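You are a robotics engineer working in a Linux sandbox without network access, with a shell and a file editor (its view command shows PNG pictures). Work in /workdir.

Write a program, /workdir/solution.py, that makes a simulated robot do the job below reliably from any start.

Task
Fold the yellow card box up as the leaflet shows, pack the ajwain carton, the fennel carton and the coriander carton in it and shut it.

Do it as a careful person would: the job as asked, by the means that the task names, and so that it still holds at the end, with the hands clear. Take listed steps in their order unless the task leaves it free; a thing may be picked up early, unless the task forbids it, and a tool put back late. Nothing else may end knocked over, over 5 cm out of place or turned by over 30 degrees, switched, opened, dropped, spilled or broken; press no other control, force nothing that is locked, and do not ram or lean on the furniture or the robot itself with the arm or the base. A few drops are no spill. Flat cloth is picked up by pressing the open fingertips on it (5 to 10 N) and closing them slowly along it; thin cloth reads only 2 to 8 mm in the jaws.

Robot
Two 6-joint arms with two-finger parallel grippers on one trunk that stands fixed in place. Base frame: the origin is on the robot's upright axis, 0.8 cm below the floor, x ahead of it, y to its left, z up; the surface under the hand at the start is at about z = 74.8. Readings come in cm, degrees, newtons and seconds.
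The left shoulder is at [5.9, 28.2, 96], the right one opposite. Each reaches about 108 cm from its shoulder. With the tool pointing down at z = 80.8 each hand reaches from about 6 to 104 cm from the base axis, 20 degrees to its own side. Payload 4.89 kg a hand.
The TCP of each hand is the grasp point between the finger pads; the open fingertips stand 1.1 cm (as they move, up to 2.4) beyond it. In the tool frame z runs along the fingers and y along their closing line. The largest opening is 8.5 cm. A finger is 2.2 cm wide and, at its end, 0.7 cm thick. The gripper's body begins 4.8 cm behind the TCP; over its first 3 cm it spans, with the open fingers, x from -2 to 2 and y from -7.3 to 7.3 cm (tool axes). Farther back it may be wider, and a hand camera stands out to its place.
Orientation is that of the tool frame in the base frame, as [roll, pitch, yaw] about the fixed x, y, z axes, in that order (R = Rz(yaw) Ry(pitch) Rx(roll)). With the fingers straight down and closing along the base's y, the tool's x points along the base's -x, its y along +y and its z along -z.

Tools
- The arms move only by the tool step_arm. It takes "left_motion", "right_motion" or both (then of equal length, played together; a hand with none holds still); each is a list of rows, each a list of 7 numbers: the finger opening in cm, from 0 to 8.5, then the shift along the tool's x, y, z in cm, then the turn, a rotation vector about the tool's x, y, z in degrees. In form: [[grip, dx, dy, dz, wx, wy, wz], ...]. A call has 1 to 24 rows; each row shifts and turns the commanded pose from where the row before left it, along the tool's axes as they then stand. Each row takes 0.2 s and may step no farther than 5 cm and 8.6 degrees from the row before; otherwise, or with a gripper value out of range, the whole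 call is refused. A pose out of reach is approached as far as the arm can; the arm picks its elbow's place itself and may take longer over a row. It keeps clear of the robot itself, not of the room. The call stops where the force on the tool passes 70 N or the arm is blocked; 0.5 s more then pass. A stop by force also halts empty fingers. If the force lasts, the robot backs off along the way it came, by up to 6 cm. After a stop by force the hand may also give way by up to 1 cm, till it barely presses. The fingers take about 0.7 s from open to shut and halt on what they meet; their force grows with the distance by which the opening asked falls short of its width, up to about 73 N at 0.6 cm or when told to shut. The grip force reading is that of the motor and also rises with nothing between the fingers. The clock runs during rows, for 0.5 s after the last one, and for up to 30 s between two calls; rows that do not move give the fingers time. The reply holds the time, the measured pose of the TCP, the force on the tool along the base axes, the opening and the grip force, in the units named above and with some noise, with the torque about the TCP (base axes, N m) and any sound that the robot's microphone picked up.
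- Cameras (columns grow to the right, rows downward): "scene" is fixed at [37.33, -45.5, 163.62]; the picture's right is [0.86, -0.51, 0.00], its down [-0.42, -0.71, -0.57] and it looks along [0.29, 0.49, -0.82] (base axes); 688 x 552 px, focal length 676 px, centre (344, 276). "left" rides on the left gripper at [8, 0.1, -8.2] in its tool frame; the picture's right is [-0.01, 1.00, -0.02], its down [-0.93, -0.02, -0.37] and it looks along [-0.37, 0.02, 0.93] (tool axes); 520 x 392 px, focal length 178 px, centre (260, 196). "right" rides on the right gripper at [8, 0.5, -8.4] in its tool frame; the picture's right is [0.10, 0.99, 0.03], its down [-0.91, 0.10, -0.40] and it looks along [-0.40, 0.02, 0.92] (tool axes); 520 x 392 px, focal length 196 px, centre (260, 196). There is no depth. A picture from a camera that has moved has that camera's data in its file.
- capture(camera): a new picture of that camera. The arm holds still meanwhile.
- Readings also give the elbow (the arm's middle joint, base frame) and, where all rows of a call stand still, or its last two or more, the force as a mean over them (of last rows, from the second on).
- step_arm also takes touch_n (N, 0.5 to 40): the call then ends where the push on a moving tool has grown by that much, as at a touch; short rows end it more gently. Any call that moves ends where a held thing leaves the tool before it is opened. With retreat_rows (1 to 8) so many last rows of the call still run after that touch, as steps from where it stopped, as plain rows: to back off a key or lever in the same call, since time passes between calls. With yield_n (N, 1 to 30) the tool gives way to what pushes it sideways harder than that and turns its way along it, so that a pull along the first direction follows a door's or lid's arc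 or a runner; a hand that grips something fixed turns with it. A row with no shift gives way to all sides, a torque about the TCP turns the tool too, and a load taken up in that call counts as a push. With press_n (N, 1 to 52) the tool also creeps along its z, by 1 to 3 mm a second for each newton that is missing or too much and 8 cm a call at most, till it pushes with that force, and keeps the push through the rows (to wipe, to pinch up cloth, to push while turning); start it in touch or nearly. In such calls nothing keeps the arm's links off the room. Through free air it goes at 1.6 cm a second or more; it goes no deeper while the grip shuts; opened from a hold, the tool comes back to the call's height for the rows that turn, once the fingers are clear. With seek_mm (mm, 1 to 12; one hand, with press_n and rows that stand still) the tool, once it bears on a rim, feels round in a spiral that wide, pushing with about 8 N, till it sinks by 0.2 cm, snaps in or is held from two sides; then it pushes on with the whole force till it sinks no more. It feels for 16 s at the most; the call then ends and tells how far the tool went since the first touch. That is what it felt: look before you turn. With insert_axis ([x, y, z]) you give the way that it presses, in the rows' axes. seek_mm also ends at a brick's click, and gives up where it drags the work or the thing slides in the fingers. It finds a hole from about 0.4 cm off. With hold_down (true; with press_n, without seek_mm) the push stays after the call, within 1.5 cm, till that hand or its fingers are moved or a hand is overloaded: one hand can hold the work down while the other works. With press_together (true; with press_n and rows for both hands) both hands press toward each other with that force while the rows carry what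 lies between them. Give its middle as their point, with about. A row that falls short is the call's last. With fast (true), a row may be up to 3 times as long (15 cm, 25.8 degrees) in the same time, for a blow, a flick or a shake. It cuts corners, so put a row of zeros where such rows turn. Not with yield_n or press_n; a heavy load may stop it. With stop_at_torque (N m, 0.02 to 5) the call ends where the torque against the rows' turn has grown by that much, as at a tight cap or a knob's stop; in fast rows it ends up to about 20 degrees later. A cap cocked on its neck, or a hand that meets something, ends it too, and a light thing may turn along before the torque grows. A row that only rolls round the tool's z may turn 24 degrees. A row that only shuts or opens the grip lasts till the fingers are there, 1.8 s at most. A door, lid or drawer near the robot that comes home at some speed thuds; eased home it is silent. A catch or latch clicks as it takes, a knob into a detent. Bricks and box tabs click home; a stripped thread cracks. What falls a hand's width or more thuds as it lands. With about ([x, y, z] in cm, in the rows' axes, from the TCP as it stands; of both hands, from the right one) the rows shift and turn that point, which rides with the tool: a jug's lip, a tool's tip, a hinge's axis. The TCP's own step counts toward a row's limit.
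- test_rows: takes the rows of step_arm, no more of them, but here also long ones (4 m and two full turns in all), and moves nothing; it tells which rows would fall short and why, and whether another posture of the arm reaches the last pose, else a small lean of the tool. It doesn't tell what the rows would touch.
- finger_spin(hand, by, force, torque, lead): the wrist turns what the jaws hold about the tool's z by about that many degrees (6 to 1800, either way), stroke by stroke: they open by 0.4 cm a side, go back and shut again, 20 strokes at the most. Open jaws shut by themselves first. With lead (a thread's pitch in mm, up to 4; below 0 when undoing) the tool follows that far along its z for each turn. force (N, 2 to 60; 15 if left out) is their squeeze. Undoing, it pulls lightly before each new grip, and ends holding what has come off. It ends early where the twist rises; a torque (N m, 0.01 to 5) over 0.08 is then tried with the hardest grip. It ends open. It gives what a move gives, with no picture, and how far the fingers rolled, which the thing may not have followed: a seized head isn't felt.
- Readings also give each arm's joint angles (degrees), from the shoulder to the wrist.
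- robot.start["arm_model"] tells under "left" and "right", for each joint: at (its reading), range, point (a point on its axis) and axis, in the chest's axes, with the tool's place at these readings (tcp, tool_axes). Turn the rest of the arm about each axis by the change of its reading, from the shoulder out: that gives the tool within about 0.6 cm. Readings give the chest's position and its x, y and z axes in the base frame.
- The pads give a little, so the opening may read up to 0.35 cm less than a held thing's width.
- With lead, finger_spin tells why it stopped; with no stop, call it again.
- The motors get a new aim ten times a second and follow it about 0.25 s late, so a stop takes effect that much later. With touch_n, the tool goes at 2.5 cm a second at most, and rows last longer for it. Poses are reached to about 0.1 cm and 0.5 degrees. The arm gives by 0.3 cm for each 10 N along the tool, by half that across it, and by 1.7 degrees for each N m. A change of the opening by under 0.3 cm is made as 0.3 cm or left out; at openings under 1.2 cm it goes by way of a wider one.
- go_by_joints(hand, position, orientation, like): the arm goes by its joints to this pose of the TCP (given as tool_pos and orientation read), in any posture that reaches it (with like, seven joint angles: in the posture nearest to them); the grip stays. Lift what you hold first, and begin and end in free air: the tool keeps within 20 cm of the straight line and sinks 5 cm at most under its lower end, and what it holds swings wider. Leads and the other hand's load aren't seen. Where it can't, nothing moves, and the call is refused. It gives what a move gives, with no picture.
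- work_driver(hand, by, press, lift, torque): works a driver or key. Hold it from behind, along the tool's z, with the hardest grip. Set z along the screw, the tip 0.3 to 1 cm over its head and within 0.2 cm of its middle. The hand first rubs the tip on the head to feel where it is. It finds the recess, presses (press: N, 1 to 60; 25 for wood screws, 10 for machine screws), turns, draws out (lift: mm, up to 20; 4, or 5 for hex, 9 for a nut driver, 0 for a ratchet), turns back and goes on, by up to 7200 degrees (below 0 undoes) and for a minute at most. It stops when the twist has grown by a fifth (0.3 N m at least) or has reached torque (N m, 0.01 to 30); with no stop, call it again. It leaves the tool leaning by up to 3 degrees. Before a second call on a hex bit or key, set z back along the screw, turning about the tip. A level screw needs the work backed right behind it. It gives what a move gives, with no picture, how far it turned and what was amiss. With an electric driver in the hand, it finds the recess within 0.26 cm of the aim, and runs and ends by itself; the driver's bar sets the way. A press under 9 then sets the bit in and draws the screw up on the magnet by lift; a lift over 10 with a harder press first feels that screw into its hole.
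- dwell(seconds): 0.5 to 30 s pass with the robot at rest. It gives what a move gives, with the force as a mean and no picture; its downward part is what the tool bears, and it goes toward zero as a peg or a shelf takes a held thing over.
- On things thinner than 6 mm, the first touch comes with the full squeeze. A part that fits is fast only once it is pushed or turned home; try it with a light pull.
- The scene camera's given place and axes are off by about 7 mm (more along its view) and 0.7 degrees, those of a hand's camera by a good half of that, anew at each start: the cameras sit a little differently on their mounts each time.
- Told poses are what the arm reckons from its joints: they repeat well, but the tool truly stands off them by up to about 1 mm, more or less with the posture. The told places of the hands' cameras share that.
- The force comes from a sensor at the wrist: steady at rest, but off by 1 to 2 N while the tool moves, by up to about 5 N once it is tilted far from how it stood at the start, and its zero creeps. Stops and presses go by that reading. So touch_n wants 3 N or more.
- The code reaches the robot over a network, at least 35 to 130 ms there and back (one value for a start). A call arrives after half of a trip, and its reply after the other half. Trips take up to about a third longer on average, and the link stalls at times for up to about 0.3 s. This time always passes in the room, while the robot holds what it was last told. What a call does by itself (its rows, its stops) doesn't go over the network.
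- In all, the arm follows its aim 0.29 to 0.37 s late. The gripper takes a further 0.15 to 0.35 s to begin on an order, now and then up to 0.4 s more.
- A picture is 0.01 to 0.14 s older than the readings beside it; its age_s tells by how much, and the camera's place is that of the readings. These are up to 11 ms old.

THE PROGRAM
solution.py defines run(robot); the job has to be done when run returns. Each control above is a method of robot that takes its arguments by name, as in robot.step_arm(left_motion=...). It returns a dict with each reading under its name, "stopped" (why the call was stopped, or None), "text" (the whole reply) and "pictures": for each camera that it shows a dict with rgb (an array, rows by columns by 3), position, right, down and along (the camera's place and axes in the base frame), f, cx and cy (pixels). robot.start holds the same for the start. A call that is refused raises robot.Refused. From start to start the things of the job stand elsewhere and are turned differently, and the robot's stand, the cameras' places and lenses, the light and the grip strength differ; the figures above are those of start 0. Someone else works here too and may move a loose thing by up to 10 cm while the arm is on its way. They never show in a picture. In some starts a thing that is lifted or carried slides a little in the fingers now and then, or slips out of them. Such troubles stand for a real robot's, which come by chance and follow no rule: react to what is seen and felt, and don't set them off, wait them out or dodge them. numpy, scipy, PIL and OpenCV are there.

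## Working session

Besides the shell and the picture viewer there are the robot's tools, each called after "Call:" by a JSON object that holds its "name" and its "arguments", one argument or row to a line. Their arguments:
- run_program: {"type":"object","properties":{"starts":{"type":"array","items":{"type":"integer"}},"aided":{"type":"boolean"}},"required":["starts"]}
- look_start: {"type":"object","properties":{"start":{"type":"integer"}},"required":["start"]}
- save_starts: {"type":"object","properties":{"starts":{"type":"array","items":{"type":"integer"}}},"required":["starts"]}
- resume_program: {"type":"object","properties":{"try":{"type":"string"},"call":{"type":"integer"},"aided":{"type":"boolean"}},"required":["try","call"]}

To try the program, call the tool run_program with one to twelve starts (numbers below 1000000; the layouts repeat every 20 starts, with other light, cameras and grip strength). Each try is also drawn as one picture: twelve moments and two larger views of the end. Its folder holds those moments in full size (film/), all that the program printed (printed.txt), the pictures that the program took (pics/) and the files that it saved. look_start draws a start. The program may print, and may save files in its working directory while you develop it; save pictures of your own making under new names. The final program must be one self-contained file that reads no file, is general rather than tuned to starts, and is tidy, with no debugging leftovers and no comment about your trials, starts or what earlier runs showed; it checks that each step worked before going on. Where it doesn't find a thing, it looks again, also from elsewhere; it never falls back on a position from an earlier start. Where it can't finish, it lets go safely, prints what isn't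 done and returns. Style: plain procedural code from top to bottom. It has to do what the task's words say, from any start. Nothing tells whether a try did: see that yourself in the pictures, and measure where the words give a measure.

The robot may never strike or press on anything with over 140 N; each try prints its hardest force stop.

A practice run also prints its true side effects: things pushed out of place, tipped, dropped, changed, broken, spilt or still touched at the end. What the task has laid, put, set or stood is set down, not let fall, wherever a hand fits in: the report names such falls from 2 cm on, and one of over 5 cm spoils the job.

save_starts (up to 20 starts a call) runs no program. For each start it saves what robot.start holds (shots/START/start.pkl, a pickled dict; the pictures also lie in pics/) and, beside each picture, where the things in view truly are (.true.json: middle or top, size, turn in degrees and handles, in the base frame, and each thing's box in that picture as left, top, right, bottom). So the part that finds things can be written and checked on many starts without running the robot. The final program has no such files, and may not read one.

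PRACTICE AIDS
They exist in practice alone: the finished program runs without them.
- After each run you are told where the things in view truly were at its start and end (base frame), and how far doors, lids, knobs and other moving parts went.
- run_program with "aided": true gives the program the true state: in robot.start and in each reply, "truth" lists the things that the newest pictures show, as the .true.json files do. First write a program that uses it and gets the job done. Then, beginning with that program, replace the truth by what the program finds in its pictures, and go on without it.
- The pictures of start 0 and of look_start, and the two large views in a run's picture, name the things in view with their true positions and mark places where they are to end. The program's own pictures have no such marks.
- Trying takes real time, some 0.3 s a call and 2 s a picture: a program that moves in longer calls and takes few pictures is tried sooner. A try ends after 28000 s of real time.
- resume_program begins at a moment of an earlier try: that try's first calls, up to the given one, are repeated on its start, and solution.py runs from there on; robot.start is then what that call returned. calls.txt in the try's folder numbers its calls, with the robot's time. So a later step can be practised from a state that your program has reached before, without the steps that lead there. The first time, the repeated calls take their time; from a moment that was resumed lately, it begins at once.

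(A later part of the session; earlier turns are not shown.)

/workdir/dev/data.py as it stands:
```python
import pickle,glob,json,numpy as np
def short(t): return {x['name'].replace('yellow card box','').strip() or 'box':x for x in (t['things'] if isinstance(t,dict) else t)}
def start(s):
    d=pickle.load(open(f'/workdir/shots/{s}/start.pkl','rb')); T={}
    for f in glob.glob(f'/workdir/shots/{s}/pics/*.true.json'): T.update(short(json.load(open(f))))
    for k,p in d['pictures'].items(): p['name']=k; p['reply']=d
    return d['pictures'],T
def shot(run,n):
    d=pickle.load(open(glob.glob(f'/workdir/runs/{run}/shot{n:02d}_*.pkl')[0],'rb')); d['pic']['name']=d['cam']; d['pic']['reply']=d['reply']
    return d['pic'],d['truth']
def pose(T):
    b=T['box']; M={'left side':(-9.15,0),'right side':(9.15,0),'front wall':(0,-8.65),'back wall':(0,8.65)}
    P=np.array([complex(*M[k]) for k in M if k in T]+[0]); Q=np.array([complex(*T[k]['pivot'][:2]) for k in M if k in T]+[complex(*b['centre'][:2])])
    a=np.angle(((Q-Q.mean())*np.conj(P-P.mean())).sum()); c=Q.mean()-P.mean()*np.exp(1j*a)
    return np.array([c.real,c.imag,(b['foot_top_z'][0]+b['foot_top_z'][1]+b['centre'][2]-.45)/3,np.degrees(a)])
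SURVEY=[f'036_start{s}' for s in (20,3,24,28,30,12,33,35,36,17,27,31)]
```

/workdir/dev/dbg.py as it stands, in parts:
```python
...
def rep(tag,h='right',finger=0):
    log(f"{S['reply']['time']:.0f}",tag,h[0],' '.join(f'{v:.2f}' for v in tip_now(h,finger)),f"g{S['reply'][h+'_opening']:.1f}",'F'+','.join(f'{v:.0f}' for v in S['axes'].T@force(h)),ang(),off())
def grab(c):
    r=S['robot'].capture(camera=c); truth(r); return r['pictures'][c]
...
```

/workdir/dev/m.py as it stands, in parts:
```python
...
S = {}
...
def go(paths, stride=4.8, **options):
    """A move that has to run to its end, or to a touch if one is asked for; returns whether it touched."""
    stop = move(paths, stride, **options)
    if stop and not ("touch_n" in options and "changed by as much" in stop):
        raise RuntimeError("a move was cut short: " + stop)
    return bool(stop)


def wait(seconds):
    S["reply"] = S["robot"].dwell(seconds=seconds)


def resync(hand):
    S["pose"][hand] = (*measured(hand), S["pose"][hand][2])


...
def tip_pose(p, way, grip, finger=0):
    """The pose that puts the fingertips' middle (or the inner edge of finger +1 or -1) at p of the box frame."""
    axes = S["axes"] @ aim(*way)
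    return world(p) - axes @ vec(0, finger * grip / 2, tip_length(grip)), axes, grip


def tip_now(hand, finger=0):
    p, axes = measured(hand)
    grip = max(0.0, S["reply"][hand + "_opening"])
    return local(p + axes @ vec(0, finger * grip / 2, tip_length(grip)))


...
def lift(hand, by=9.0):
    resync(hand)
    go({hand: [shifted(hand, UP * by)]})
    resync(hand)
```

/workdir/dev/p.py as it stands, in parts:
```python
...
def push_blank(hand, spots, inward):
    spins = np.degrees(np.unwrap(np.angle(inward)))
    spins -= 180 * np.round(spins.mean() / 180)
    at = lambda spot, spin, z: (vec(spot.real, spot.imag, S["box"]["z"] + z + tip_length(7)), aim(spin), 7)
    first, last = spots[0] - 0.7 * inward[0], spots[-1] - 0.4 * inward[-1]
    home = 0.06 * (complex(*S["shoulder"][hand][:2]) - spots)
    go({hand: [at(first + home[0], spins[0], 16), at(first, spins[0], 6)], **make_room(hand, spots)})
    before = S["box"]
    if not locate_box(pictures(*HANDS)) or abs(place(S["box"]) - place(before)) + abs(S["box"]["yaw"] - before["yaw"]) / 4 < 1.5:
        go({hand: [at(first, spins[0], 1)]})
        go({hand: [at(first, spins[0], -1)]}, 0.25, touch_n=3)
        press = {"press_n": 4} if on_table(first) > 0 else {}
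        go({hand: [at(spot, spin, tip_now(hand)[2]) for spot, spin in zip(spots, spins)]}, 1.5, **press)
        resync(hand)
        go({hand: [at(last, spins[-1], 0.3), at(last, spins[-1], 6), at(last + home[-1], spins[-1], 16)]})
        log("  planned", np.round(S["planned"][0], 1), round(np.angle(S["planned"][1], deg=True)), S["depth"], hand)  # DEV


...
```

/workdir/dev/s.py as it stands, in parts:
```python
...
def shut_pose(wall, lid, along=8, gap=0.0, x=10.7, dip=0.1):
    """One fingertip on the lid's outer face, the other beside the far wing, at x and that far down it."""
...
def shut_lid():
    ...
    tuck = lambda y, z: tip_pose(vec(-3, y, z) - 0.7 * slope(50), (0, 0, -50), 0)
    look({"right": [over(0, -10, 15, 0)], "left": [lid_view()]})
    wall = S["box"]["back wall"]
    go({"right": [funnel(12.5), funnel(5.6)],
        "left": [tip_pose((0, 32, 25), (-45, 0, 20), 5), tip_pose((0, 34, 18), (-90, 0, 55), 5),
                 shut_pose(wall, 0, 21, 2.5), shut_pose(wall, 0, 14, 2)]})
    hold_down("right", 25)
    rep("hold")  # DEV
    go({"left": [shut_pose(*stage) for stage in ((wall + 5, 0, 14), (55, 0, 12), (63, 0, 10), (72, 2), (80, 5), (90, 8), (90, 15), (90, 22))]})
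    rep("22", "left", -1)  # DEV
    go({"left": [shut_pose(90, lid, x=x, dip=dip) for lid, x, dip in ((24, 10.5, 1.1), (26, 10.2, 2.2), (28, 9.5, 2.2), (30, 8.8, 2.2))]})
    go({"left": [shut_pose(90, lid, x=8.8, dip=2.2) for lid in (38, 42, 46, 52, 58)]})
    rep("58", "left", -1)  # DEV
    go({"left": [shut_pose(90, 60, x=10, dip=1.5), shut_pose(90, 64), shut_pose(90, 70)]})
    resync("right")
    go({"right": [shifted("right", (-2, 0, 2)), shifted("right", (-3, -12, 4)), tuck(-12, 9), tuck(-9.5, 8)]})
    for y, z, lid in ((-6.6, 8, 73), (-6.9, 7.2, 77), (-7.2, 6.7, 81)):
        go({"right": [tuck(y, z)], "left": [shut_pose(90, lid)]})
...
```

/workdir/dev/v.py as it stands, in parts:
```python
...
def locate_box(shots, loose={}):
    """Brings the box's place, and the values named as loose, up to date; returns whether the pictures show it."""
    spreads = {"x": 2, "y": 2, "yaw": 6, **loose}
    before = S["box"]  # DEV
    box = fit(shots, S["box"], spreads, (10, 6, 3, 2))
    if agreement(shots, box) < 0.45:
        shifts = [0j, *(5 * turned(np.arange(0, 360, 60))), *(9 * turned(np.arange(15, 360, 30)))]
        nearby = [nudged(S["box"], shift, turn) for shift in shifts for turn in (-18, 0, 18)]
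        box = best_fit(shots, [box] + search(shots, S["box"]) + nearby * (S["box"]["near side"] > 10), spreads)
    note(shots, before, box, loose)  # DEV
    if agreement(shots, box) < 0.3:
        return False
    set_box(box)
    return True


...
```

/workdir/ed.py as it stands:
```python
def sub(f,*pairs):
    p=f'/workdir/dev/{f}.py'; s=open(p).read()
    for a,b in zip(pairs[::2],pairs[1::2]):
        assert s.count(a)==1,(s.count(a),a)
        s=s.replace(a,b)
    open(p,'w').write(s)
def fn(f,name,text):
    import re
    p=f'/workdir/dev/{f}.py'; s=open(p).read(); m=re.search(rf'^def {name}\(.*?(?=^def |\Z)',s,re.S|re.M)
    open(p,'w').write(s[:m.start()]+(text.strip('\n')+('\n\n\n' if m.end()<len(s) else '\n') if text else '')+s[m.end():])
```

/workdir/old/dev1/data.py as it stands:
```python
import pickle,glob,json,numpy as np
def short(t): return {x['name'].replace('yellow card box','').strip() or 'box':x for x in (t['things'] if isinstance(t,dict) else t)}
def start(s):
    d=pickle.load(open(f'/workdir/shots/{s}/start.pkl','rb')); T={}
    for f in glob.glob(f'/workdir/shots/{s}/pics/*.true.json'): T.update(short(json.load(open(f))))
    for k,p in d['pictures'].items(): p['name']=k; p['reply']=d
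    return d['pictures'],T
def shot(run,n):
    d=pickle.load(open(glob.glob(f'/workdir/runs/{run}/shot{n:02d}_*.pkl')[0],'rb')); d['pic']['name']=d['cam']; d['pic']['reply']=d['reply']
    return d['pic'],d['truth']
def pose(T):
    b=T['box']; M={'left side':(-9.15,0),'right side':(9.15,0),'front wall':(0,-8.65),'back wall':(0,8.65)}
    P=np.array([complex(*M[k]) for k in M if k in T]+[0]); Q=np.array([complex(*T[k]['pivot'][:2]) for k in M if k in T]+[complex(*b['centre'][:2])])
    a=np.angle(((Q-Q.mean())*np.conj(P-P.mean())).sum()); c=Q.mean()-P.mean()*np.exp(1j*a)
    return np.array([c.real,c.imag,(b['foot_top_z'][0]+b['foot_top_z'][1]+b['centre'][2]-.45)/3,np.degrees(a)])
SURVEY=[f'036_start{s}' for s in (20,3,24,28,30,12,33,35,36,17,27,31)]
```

View /workdir/runs/039_start3/film.png

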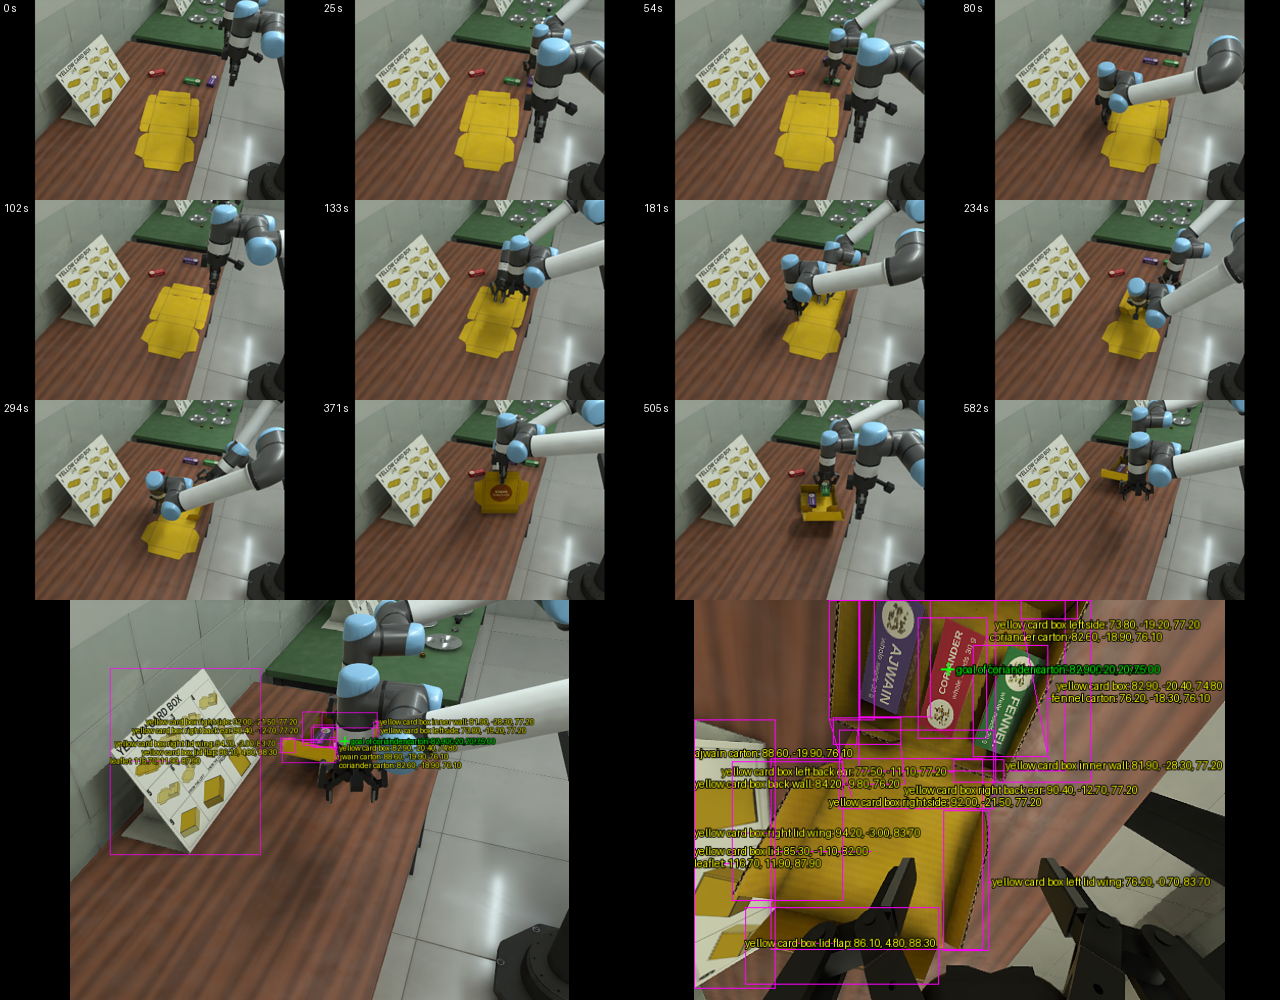

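```bash
cd /workdir && sed -n '/== 5/,$p' runs/039_start6/log.txt | grep -v "^  grip\|^  near\|^  carried" | cut -c1-170; echo; sed -n '/== 5/,$p' runs/039_start7/log.txt | grep -v "^  grip\|^  near\|^  carried" | cut -c1-170; grep -h "==" runs/039_start7/log.txt
```

```text
== 5 fold the front t=201.4
206 table r 0.10 -19.43 0.18 g7.6 F-1,-1,2 nfe=69 | -0.0 -0.0 -0.2
207 edge r -0.00 -18.70 0.19 g7.6 F-0,-4,2  | -0.0 -0.0 -0.2
210 lifted r 0.05 -14.83 7.82 g7.6 F1,-5,4 fw=38 wt=14 iw=12 | -0.0 0.0 0.0
212 off r -0.00 -16.06 7.42 g7.5 F0,-0,0 fw=12 wt=-1 iw=-1 | -0.0 0.0 0.0
216 tipped r 0.04 -2.15 7.77 g5.6 F1,-3,6 fw=96 wt=40 iw=14 fs=73 ffe=113 ns=72 nfe=113 | -0.0 0.1 -0.1
  scan front wall 42:59 40:64
220 look23 box a0.74 at 63.7,5.8,3 err 0.0 -0.0 -0.1 0.2 fw42/47 wt28/17
STOP stopped in row 2 (left hand): the held thing left the tool; the comman
230 side held l 9.20 2.45 2.31 g0.3 F-2,-1,10 fw=45 wt=17 iw=1 fs=90 ffe=87 nfe=70 | 0.0 0.1 -0.2
231 (80, 25, 5, -10.8) r -3.66 -9.54 8.05 g8.2 F2,-0,-0 fw=82 wt=19 ffe=89 nfe=87 | 0.1 0.2 -0.3
233 (82, 26, 5, -9.25) r -3.75 -9.25 7.98 g7.0 F-1,-1,-0 ns=89 nfe=89 | 0.1 0.2 -0.3
STOP stopped in row 6 (right hand): the held thing left the tool; the comma
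236 (87, 87, 8, -9.25) r -3.94 -6.29 5.23 g5.9 F0,-2,4 fw=90 wt=83 iw=8 | 0.2 0.3 -0.6
240 swung r -2.69 -5.26 5.06 g5.6 F-1,-1,3 wt=86 | 0.0 0.2 -0.2
250 pinched r -2.65 -6.02 1.61 g2.7 F1,2,3 wt=98 iw=54 | 0.1 0.1 0.2
STOP stopped in row 1 (right hand): the held thing left the tool; the comma
261 shut r -2.68 -7.88 1.62 g0.9 F-2,-0,7 wt=72 iw=108 | 0.1 0.0 0.0
TEXT ['heard: click, click']
264 pressed r 0.04 -7.88 5.15 g0.0 F-7,-2,28 wt=93 iw=86 | 0.1 0.1 0.2
  clicks 2
269 look24 box a0.80 at 63.9,5.8,3 err 0.0 0.1 -0.1 0.2
== 6 fold the back wall t=268.9
  tray room 5.7 6.0 (65.5+7j) 6
272 wall r -0.05 -8.34 1.89 g1.0 F-0,-0,0  | -0.1 -0.0 -0.1
275 look25 box a0.80 at 65.3,7.0,6 err 0.0 0.0 -0.1 -0.0
280 pitched r -0.01 -9.00 1.88 g1.0 F-0,-1,0  | -0.2 -0.5 -0.1 TILT21
282 lid l 0.10 24.47 13.69 g0.3 F-1,-1,1  | -0.2 -0.5 -0.1 TILT21
287 swept r -0.07 6.04 7.19 g8.5 F-0,-0,1 fbe=122 nbe=121 | -0.2 -0.8 0.0 TILT21
294 62 l 0.10 17.32 16.71 g0.3 F1,2,-0 bw=60 l=4 fbe=127 nbe=124 | -0.0 0.2 0.4
300 hold r 0.06 0.02 0.87 g3.0 F-4,-2,17 fbe=85 nbe=86 | -0.2 0.1 0.1
308 91 l 0.12 8.11 18.76 g0.3 F6,2,5 bw=89 fbe=90 | -0.1 0.1 0.5
  scan back wall 39:100 40:102
314 look26 box a0.76 at 65.2,7.2,6 err -0.0 0.0 -0.1 -0.1 bw39/38 l-1/4 fbe87/86 nbe85/87
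== 7 fold the wings and the flap t=313.9
320 gripped l -10.53 21.59 10.33 g0.3 F0,-0,2 bw=37 fbe=86 | 0.1 -0.0 0.1
333 twisted l -7.20 20.79 11.29 g0.3 F-8,-0,1 l=1 f=-12 nW=133 | 0.3 -0.0 0.5
  scan near wing 79:98 79:98
340 look27 box a0.74 at 65.5,7.2,7 err -0.0 0.0 -0.1 -0.0 nW80/133
345 gripped l 10.70 21.72 10.08 g0.3 F-2,-1,1  | 0.0 -0.0 -0.0
358 twisted l 7.34 21.02 11.01 g0.3 F5,1,1 fW=134 | -0.0 -0.0 -0.3
  scan far wing 79:96 77:98
365 look28 box a0.75 at 65.4,7.2,7 err -0.1 0.0 -0.1 -0.1 fW79/134
370 gripped l -0.12 26.64 13.81 g0.3 F-1,-0,2 f=0 | 0.1 -0.0 0.1
387 twisted l 0.09 23.82 13.03 g0.3 F-1,1,-3 f=134 fW=80 nW=79 | -0.0 -0.2 -0.2
  scan flap 81:143 81:144
393 look29 box a0.78 at 65.4,6.8,6 err 0.1 -0.2 -0.1 -0.0 f81/79
== 8 pack the cartons t=393.4
399 look30 ajwain a0.90 at 66.2,-24.1,-17 w4.13 err 0.1 0.0 -0 w3.9 tilt0
422 look31 ajwain a0.88 at 68.8,8.0,-84 w4.03 err 0.0 -0.0 0 w3.9 tilt0
427 look32 fennel a0.90 at 48.4,-14.8,-10 w4.01 err 0.1 0.0 0 w3.9 tilt0
447 look33 fennel a0.88 at 62.2,7.2,-84 w3.91 err 0.1 -0.0 0 w3.9 tilt0
459 look34 coriander a0.80 at 69.1,-36.0,-3 w4.10 err 0.2 0.1 -0 w3.9 tilt0
481 look35 coriander a0.88 at 65.4,7.5,-84 w3.98 err 0.1 -0.0 0 w3.9 tilt0
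== 9 shut the lid t=481.0
485 look36 box a0.68 at 65.2,7.0,6 err -0.1 0.1 -0.1 0.1
491 hold r -9.15 2.74 4.88 g0.0 F-1,-1,21 f=79 | 0.3 -0.1 -0.0
493 22 l 3.59 6.32 11.46 g7.2 F0,2,1 bw=90 l=23 fbe=90 ns=92 nbe=90 | 0.3 -0.1 -0.8
498 58 l 3.75 2.93 9.83 g6.0 F7,4,29 l=41 fW=107 | 0.5 -1.8 -3.9
504 73 l 3.46 1.93 6.90 g7.2 F-0,-0,1 bw=64 l=22 fW=80 | -1.2 -9.8 -13.0
504 77 l 3.51 1.82 6.48 g7.2 F-0,-0,1  | -1.2 -9.9 -13.7
505 81 l 3.48 1.75 6.01 g7.2 F-0,0,2  | -1.3 -10.0 -13.7
508 89 l 3.48 1.62 5.20 g7.2 F-0,0,1  | -1.3 -10.3 -14.7
  scan lid 83:-51 55:-32
512 look37 box a0.38 at 63.3,-3.7,-9 err -1.5 0.3 -0.1 0.1 l52/18
  CHEAT lid 17.7
== done t=512.2
fw=89 wt=92 iw=88 bw=44 l=18 f=79 fs=90 fbe=87 ns=92 nbe=88 nW=79

== 5 fold the front t=177.6
182 table r 0.13 -19.41 0.06 g7.5 F-1,-0,2 nfe=69 | 0.0 0.1 0.2
184 edge r 0.01 -18.65 0.06 g7.6 F-1,-5,1  | 0.0 0.1 0.2
187 lifted r -0.01 -14.49 7.43 g7.5 F-1,-1,-0  | 0.0 0.1 0.2
188 off r 0.02 -15.91 7.38 g7.5 F-1,-0,0  | 0.0 0.1 0.2
193 tipped r 0.01 -2.15 7.45 g5.5 F-0,-0,0  | 0.0 0.1 0.2
  scan front wall 29:24 -3:49
198 look20 box a0.76 at 63.6,8.7,6 err -0.0 -0.0 -0.0 -0.2 fw-4/1 wt16/-0
  CHEAT wall top -0.2
202 table r -0.01 -19.48 0.08 g7.5 F-1,-0,0  | 0.0 0.0 0.1
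204 edge r -0.01 -18.66 0.02 g7.6 F-1,-5,1  | 0.0 0.0 0.1
207 lifted r -0.02 -14.79 7.64 g7.6 F-2,-6,3 fw=39 wt=14 iw=12 | 0.0 0.0 0.1
208 off r 0.01 -16.01 7.30 g7.5 F-1,-0,-0 fw=14 wt=-0 iw=0 fs=74 ns=75 | 0.0 0.0 0.1
213 tipped r 0.00 -2.13 7.67 g5.6 F1,-2,5 fw=99 wt=34 iw=14 fs=67 ffe=119 ns=67 nfe=119 | 0.0 0.0 0.1
  scan front wall 45:33 45:37
217 look21 box a0.57 at 64.1,8.5,6 err 0.4 -0.2 -0.0 -0.2 fw45/49 wt24/14
STOP stopped in row 2 (left hand): the held thing left the tool; the comman
226 side held l 8.95 2.49 2.23 g0.5 F-4,2,10 fw=39 wt=16 iw=2 fs=84 ffe=79 nfe=69 | -0.5 0.3 -0.1
228 (80, 25, 5, -10.8) r -3.69 -9.57 8.06 g8.4 F-1,-5,-1 fw=78 fs=90 ffe=89 nfe=89 | -0.1 0.7 -2.4
229 (82, 26, 5, -9.25) r -4.01 -9.36 8.21 g7.3 F-9,-10,3 ns=81 nfe=97 | -0.0 0.8 -2.7
231 (87, 87, 8, -9.25) r -4.30 -6.76 5.71 g6.2 F-20,-22,11 fw=82 wt=54 iw=6 ns=84 nfe=128 | 0.5 2.4 -8.8
234 swung r -2.74 -5.19 5.24 g5.9 F-2,-3,0 fw=90 wt=32 iw=2 ns=80 nfe=94 | 0.0 1.9 -7.6
246 pinched r -2.51 -5.70 2.49 g3.5 F0,-2,15 wt=60 iw=33 ns=85 nfe=98 | -0.0 1.8 -6.9
256 shut r -2.70 -8.06 2.59 g1.1 F-3,-12,5 wt=30 iw=15 ns=82 nfe=93 | -0.0 1.8 -6.7
260 pressed r 0.02 -8.01 4.07 g0.0 F-0,-1,3 fw=41 wt=38 iw=19 ns=77 nfe=72 | 0.0 1.0 -2.4
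  clicks 0
264 look22 box a0.32 at 64.8,9.4,6 err 0.9 0.0 -0.0 2.1
  CHEAT front wall 41.2
  CHEAT wall top 29.5
  CHEAT inner wall 14.9
  CHEAT near front ear 72.4
  CHEAT far front ear 72.0
== 6 fold the back wall t=264.4
  tray room 5.8 5.0 (65.5+10j) 8
273 wall r -0.02 -8.30 1.90 g0.4 F-1,-0,0 fw=35 wt=27 iw=14 fs=77 ffe=69 | -0.9 0.1 -2.0
277 look23 box a0.61 at 63.8,9.4,4 err -0.1 0.0 -0.0 -0.3
285 pitched r 0.02 -9.04 1.95 g0.4 F-1,0,-0 fw=22 wt=23 | 0.1 -0.0 0.3
288 lid l -0.40 24.44 13.27 g0.0 F3,1,0  | 0.1 -0.0 0.3
293 swept r 0.01 6.03 7.26 g8.5 F-1,-0,-1 fw=35 nfe=70 | 0.2 -0.8 0.1
300 62 l -0.31 17.22 16.35 g0.0 F1,0,-0  | 0.2 -0.8 0.1
306 hold r 0.00 0.03 0.72 g3.1 F-4,-1,13  | 0.2 -0.8 0.3
315 91 l -0.00 8.03 18.39 g0.0 F-0,-0,1 iw=11 | 0.2 -0.8 0.3
  scan back wall 36:-19 3:62
320 look24 box a0.55 at 64.0,8.7,4 err -0.0 -0.0 -0.0 -0.3 bw2/0 l-3/-0 fbe84/69 nbe85/69
  CHEAT near back ear 68.9
  CHEAT far back ear 68.7
STOP stopped in row 4 (right hand): the held thing left the tool; the comma
330 pitched r 0.03 -8.98 1.83 g0.6 F-1,0,-0 fw=23 | -0.1 -0.1 0.0
333 lid l -0.40 24.35 13.18 g0.0 F3,0,1  | -0.1 -0.1 0.0
338 swept r 0.05 6.01 7.07 g8.5 F-0,-1,-1 fw=35 | -0.0 -0.7 -0.0
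345 62 l -0.26 17.11 16.21 g0.0 F1,1,0  | -0.0 -0.7 -0.2
351 hold r 0.09 0.02 0.72 g3.1 F-4,-2,14  | 0.0 -0.7 -0.2
360 91 l -0.04 8.02 18.39 g0.0 F-1,-0,0  | 0.0 -0.7 -0.2
  scan back wall 36:-18 3:66
365 look25 box a0.57 at 64.1,8.0,4 err -0.0 -0.0 -0.0 -0.0 bw3/0 l-3/-0 fbe85/69 nbe84/69
  CHEAT near back ear 68.9
  CHEAT far back ear 68.6
STOP stopped in row 3 (right hand): the held thing left the tool; the comma
374 pitched r 0.04 -9.00 1.84 g0.6 F-0,1,-1 fw=23 | 0.0 -0.1 -0.2
377 lid l -0.30 24.40 13.16 g0.0 F3,0,1  | 0.0 -0.1 -0.2
382 swept r -0.01 6.04 7.11 g8.5 F-1,-0,-1 fw=35 | 0.0 -0.7 -0.0
390 62 l -0.21 17.10 16.30 g0.0 F1,0,0  | 0.0 -0.7 -0.0
396 hold r 0.10 0.03 0.75 g3.1 F-3,-1,14  | 0.0 -0.7 -0.0
405 91 l 0.11 7.98 18.37 g0.0 F-0,1,0  | 0.0 -0.7 -0.0
  scan back wall 36:-20 5:64
410 look26 box a0.54 at 64.1,7.4,4 err -0.1 0.0 -0.0 -0.2 bw4/0 l-6/-0 fbe85/68 nbe85/69
  CHEAT near back ear 68.8
  CHEAT far back ear 68.5
FAIL RuntimeError('the back wall does not stay folded') ['fold_back:1163', 'insist:955']
410 end l -0.28 22.36 26.46 g8.5 F0,1,-0  | 0.1 -0.0 0.2
410 end r 0.13 0.66 0.72 g3.2 F-4,-1,30  | 0.1 -0.0 0.2
== 0 find the things t=0.0
== 1 bring the blank within reach t=19.6
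== 2 study t=35.4
== 3 fold the sides t=47.9
== 4 fold the ears t=109.7
== 5 fold the front t=177.6
== 6 fold the back wall t=264.4
```

```bash
cd /workdir && python3 - <<'E'
from ed import *
sub('v','nearby * (S["box"]["near side"] > 10)','nearby * int(S["box"]["near side"] > 10)')
sub('s','''    resync(hand)
    go({hand: [tip_pose((x, y, z), (-90 * side, 0, lean * side), 3) for z in (min(9, tip_now(hand)[2] + 2), 2.5, 1.2)]})''','''    if tip_now(hand)[2] < 2:
        lift(hand, 3)
    go({hand: [tip_pose((x, y, z), (-90 * side, 0, lean * side), 3) for z in (min(9, tip_now(hand)[2]), 2.5, 1.2)]})''',
'''    go({"left": [shut_pose(*stage) for stage in ((wall + 5, 0, 14), (55, 0, 12), (63, 0, 10), (72, 2), (80, 5), (90, 8), (90, 15), (90, 22))]})
''','''    wait(1); grab('right'); rep('hold')
    for stage in ((wall + 5, 0, 14), (55, 0, 12), (63, 0, 10), (72, 2), (80, 5), (90, 8), (90, 15), (90, 22)):
        go({"left": [shut_pose(*stage)]}); rep(stage,'left',-1); rep('')
''')
E
./mk 9 039_start3 9
```

```text
['291 543.4 s dwell']
```

Call:
{"name": "resume_program", "arguments": {
  "try": "039_start3",
  "call": 291,
  "aided": true
}}

```text
start 3: the program ran to its end; ended at 591 s after 32 calls; force stops 0; side effects: none; picture: runs/040_start3/film.png
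truly, at the start (base frame, cm): yellow card box middle [75.7, 17.5, 74.8], turned 4.0 degrees; ajwain carton middle [57.1, -14.6, 75.8], turned 77.0 degrees; yellow card box inside top [75.7, 17.6, 75.0], turned 4.0 degrees; fennel carton middle [68.4, -11.8, 75.8], turned -6.0 degrees; coriander carton middle [90.4, -15.9, 75.8], turned -146.0 degrees; yellow card box left back ear middle [63.5, 27.8, 74.8], turned to 0.0 degrees (shut 90.0, open 0.0); yellow card box left side middle [64.2, 16.8, 74.8], turned to 0.0 degrees (shut 90.0, open 0.0); yellow card box left front ear middle [64.9, 5.5, 74.8], turned to -0.0 degrees (shut 90.0, open 0.0); yellow card box left lid wing middle [63.8, 38.7, 74.8], turned to 0.0 degrees (shut 90.0, open 0.0); yellow card box inner wall middle [76.8, 1.0, 74.8], turned to 0.0 degrees (shut 90.0, open 0.0); yellow card box back wall middle [75.0, 28.5, 74.8], turned to -0.0 degrees (shut 90.0, open 0.0); yellow card box wall top middle [76.6, 3.7, 74.8], turned to -0.0 degrees (shut 90.0, open 0.0); yellow card box front wall middle [76.4, 6.4, 74.8], turned to -0.0 degrees (shut 90.0, open 0.0); yellow card box lid middle [74.4, 39.1, 74.8], turned to 0.0 degrees (shut 90.0, open 0.0)
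truly, at the end (base frame, cm): yellow card box middle [74.9, -14.4, 74.8], turned -2.0 degrees; ajwain carton middle [80.6, -14.1, 76.1], turned 86.0 degrees; yellow card box inside top [74.9, -14.3, 75.0], turned -2.0 degrees; fennel carton middle [68.3, -13.4, 76.1], turned 89.0 degrees; coriander carton middle [74.5, -13.6, 76.1], turned -93.0 degrees; yellow card box lid middle [75.7, 4.5, 82.7], turned to -0.0 degrees (shut 90.0, open 0.0); yellow card box right back ear middle [81.8, -6.2, 77.2], turned to 85.4 degrees (shut 90.0, open 0.0); yellow card box right lid wing middle [84.8, 3.2, 84.4], turned to 78.8 degrees (shut 90.0, open 0.0); yellow card box back wall middle [75.4, -3.9, 76.3], turned to 37.6 degrees (shut 90.0, open 0.0); yellow card box left back ear middle [68.9, -5.7, 77.1], turned to 87.8 degrees (shut 90.0, open 0.0); yellow card box left lid wing middle [66.7, 4.0, 84.4], turned to 79.5 degrees (shut 90.0, open 0.0); yellow card box right side middle [84.1, -14.8, 77.2], turned to 89.6 degrees (shut 90.0, open 0.0); yellow card box lid flap middle [76.0, 10.0, 89.4], turned to 79.4 degrees (shut 90.0, open 0.0); yellow card box left side middle [65.9, -14.0, 77.2], turned to 91.6 degrees (shut 90.0, open 0.0); yellow card box wall top middle [74.6, -22.8, 79.6], turned to 91.7 degrees (shut 90.0, open 0.0); yellow card box inner wall middle [74.6, -22.4, 77.2], turned to 87.5 degrees (shut 90.0, open 0.0)
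truly, parts that move: yellow card box left back ear turns from 90 (shut) to 0 (open) degrees: 0 at the start, -0.3 to 136.2 on the way, 87.8 at the end; yellow card box left side turns from 90 (shut) to 0 (open) degrees: 0 at the start, 0 to 134.3 on the way, 91.6 at the end; yellow card box left front ear turns from 90 (shut) to 0 (open) degrees: -0 at the start, -0.3 to 136.6 on the way, 89.6 at the end; yellow card box left lid wing turns from 90 (shut) to 0 (open) degrees: 0 at the start, 0 to 134.7 on the way, 79.5 at the end; yellow card box inner wall turns from 90 (shut) to 0 (open) degrees: 0 at the start, 0 to 108.7 on the way, 87.5 at the end; yellow card box back wall turns from 90 (shut) to 0 (open) degrees: -0 at the start, -0 to 86.3 on the way, 37.6 at the end; yellow card box wall top turns from 90 (shut) to 0 (open) degrees: -0 at the start, -0.3 to 98.4 on the way, 91.7 at the end; yellow card box front wall turns from 90 (shut) to 0 (open) degrees: -0 at the start, -0 to 96.2 on the way, 89.4 at the end
```

```bash
cd /workdir && ./lg
```

```text
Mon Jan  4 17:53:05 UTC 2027
/workdir/runs/040_start3
== 9 shut the lid t=543.4
547 look1 box a0.65 at 74.1,6.9,13 err -0.1 0.0 -0.0 -0.2
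553 hold r -9.09 2.86 4.87 g0.0 F-5,-3,19 fw=89 wt=92 iw=87 bw=33 f=79 fW=79 ns=90 nfe=90 nbe=86 nW=80 | 0.1 -0.0 0.1
555 hold r -9.09 2.87 4.84 g0.0 F-6,-1,24  | 0.2 -0.0 0.1
556 (np.float64(41.856992775004315), 0, 14) l 3.51 23.23 11.60 g7.2 F-3,1,1 bw=42 nbe=88 | 0.2 -0.0 0.1
556  r -9.08 2.89 4.80 g0.0 F-6,-1,23  | 0.2 -0.0 0.1
557 (55, 0, 12) l 3.56 18.97 12.83 g7.2 F-3,0,1 bw=54 fbe=87 | 0.3 -0.0 0.0
557  r -9.12 2.88 4.67 g0.0 F-6,-2,24  | 0.3 -0.0 0.0
558 (63, 0, 10) l 3.55 16.11 12.29 g7.2 F-3,1,1 bw=61 l=2 | 0.4 -0.0 -0.2
558  r -9.12 2.88 4.63 g0.0 F-5,-1,23  | 0.4 -0.0 -0.2
559 (72, 2) l 3.51 13.15 11.48 g7.2 F-3,1,1 bw=70 | 0.5 -0.3 -1.4
559  r -9.09 2.88 4.46 g0.0 F-5,-2,22  | 0.5 -0.3 -1.4
560 (80, 5) l 3.61 11.14 11.97 g7.2 F-3,1,1 bw=78 | 0.7 -0.4 -2.3
560  r -9.11 2.89 4.29 g0.0 F-6,-1,23  | 0.7 -0.4 -2.3
563 (90, 8) l 3.52 8.54 12.12 g7.2 F-3,1,1 bw=54 | -0.3 -9.6 -6.5
563  r -9.14 2.79 2.41 g0.0 F-1,-1,1  | -0.3 -9.6 -6.5
564 (90, 15) l 3.52 7.61 12.01 g7.2 F-2,1,1 fs=90 | -0.4 -10.6 -6.7
564  r -9.13 2.80 2.42 g0.0 F-2,-1,1  | -0.4 -10.6 -6.7
564 (90, 22) l 3.53 6.69 11.70 g7.2 F-2,1,0  | -0.5 -11.4 -6.9
564  r -9.13 2.81 2.42 g0.0 F-2,-1,1  | -0.5 -11.4 -6.9
564 22 l 3.53 6.69 11.70 g7.2 F-2,1,0  | -0.5 -11.4 -6.9
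568 58 l 3.54 3.02 8.86 g5.8 F-1,1,1 bw=49 | -2.1 -16.0 -15.5
574 73 l 3.48 2.20 7.25 g7.3 F-1,1,0 bw=47 | -2.9 -18.3 -13.9
575 77 l 3.52 2.10 6.89 g7.3 F-1,0,1  | -3.2 -19.0 -14.6
576 81 l 3.55 2.02 6.44 g7.3 F-1,1,1 bw=43 | -3.5 -19.7 -15.3
578 89 l 3.48 1.94 5.64 g7.3 F-0,0,1 bw=40 | -4.1 -21.0 -15.8
  scan lid 90:-51 52:-33
583 look2 box a0.20 at 75.4,5.3,-2 err 0.5 19.7 -0.0 0.5 l49/-0
FAIL RuntimeError('the box does not look as it should') ['shut_lid:1240', 'look:878']
583 end l 2.67 20.07 17.99 g8.5 F-1,0,-0 bw=38 l=-0 | -4.2 -20.9 -15.5
583 end r -0.16 -13.95 14.00 g8.5 F-1,0,-0  | -4.2 -20.9 -15.5
```

```bash
cd /workdir && ./lk 39 7:21 7:19 0:18 3:29 6:23 6:36; cat dev/vt.py
```

```text
import sys,time,pickle,glob; sys.path.insert(0,'/workdir/dev')
import data
log=note=lambda *a:None
for f in 'm v p'.split(): exec(compile(open(f'/workdir/dev/{f}.py').read(),f'/workdir/dev/{f}.py','exec'))
np.set_printoptions(suppress=True,linewidth=200,precision=2)
def reset(): S['mount']={k:0. for k in MOUNT}
reset()
FLAT=dict(thing='box',x=0,y=0,z=74.,yaw=0,**{k:0. for k in CREASES})
S['shoulder']={'left':vec(6,42,96),'right':vec(6,-42,96)}
def V(p): S['reply']=p['reply']; return view(p['name'],p)
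P4=lambda s:vec(s['x'],s['y'],s['z'],s['yaw'])
def err(s,T): e=P4(s)-data.pose(T); e[3]=(e[3]+180)%360-180; return e
NAMES={'far side':'right side','near side':'left side','flap':'lid flap','far wing':'right lid wing','near wing':'left lid wing'}
def tname(k): return NAMES.get(k,k.replace('far','right').replace('near','left'))
def draw(shot,states,k=2):
    im=cv2.resize(np.clip(shot['rgb'][:,:,::-1],0,255).astype(np.uint8),None,fx=k,fy=k,interpolation=cv2.INTER_CUBIC)
    for st in states:
        w,t,n,trust,off,face=find_edges(shot,st,3)
        for p,tr,o in zip(t-off[:,None]*n,trust,off): cv2.circle(im,tuple((((p+.5)*k-.5)*16).astype(int).tolist()),20,(0,255,0) if tr*(abs(o)<1.3)>.5 else (255,0,255),-1,cv2.LINE_AA,4)
    return im
def sheet(ims,k=2):
    while len(ims)%k: ims.append(ims[0]*0)
    cv2.imwrite('/workdir/v/a.png',np.vstack([np.hstack(ims[i:i+k]) for i in range(0,len(ims),k)]))
def load(run,n):
    d=pickle.load(open(glob.glob(f'/workdir/runs/{run}/look{int(n):03d}.pkl')[0],'rb')); S.update(d['S'])
    for s in d['shots']: s['rgb']=s['rgb'].astype(np.float32)
    if d['after']['thing']=='box' and d['pose'] is not None:
        d['true']={**d['after'],**dict(zip(('x','y','_','yaw'),d['pose'])),**{k:d['T'][tname(k)]['now'] for k in CREASES if tname(k) in d['T']}}
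    return d
```

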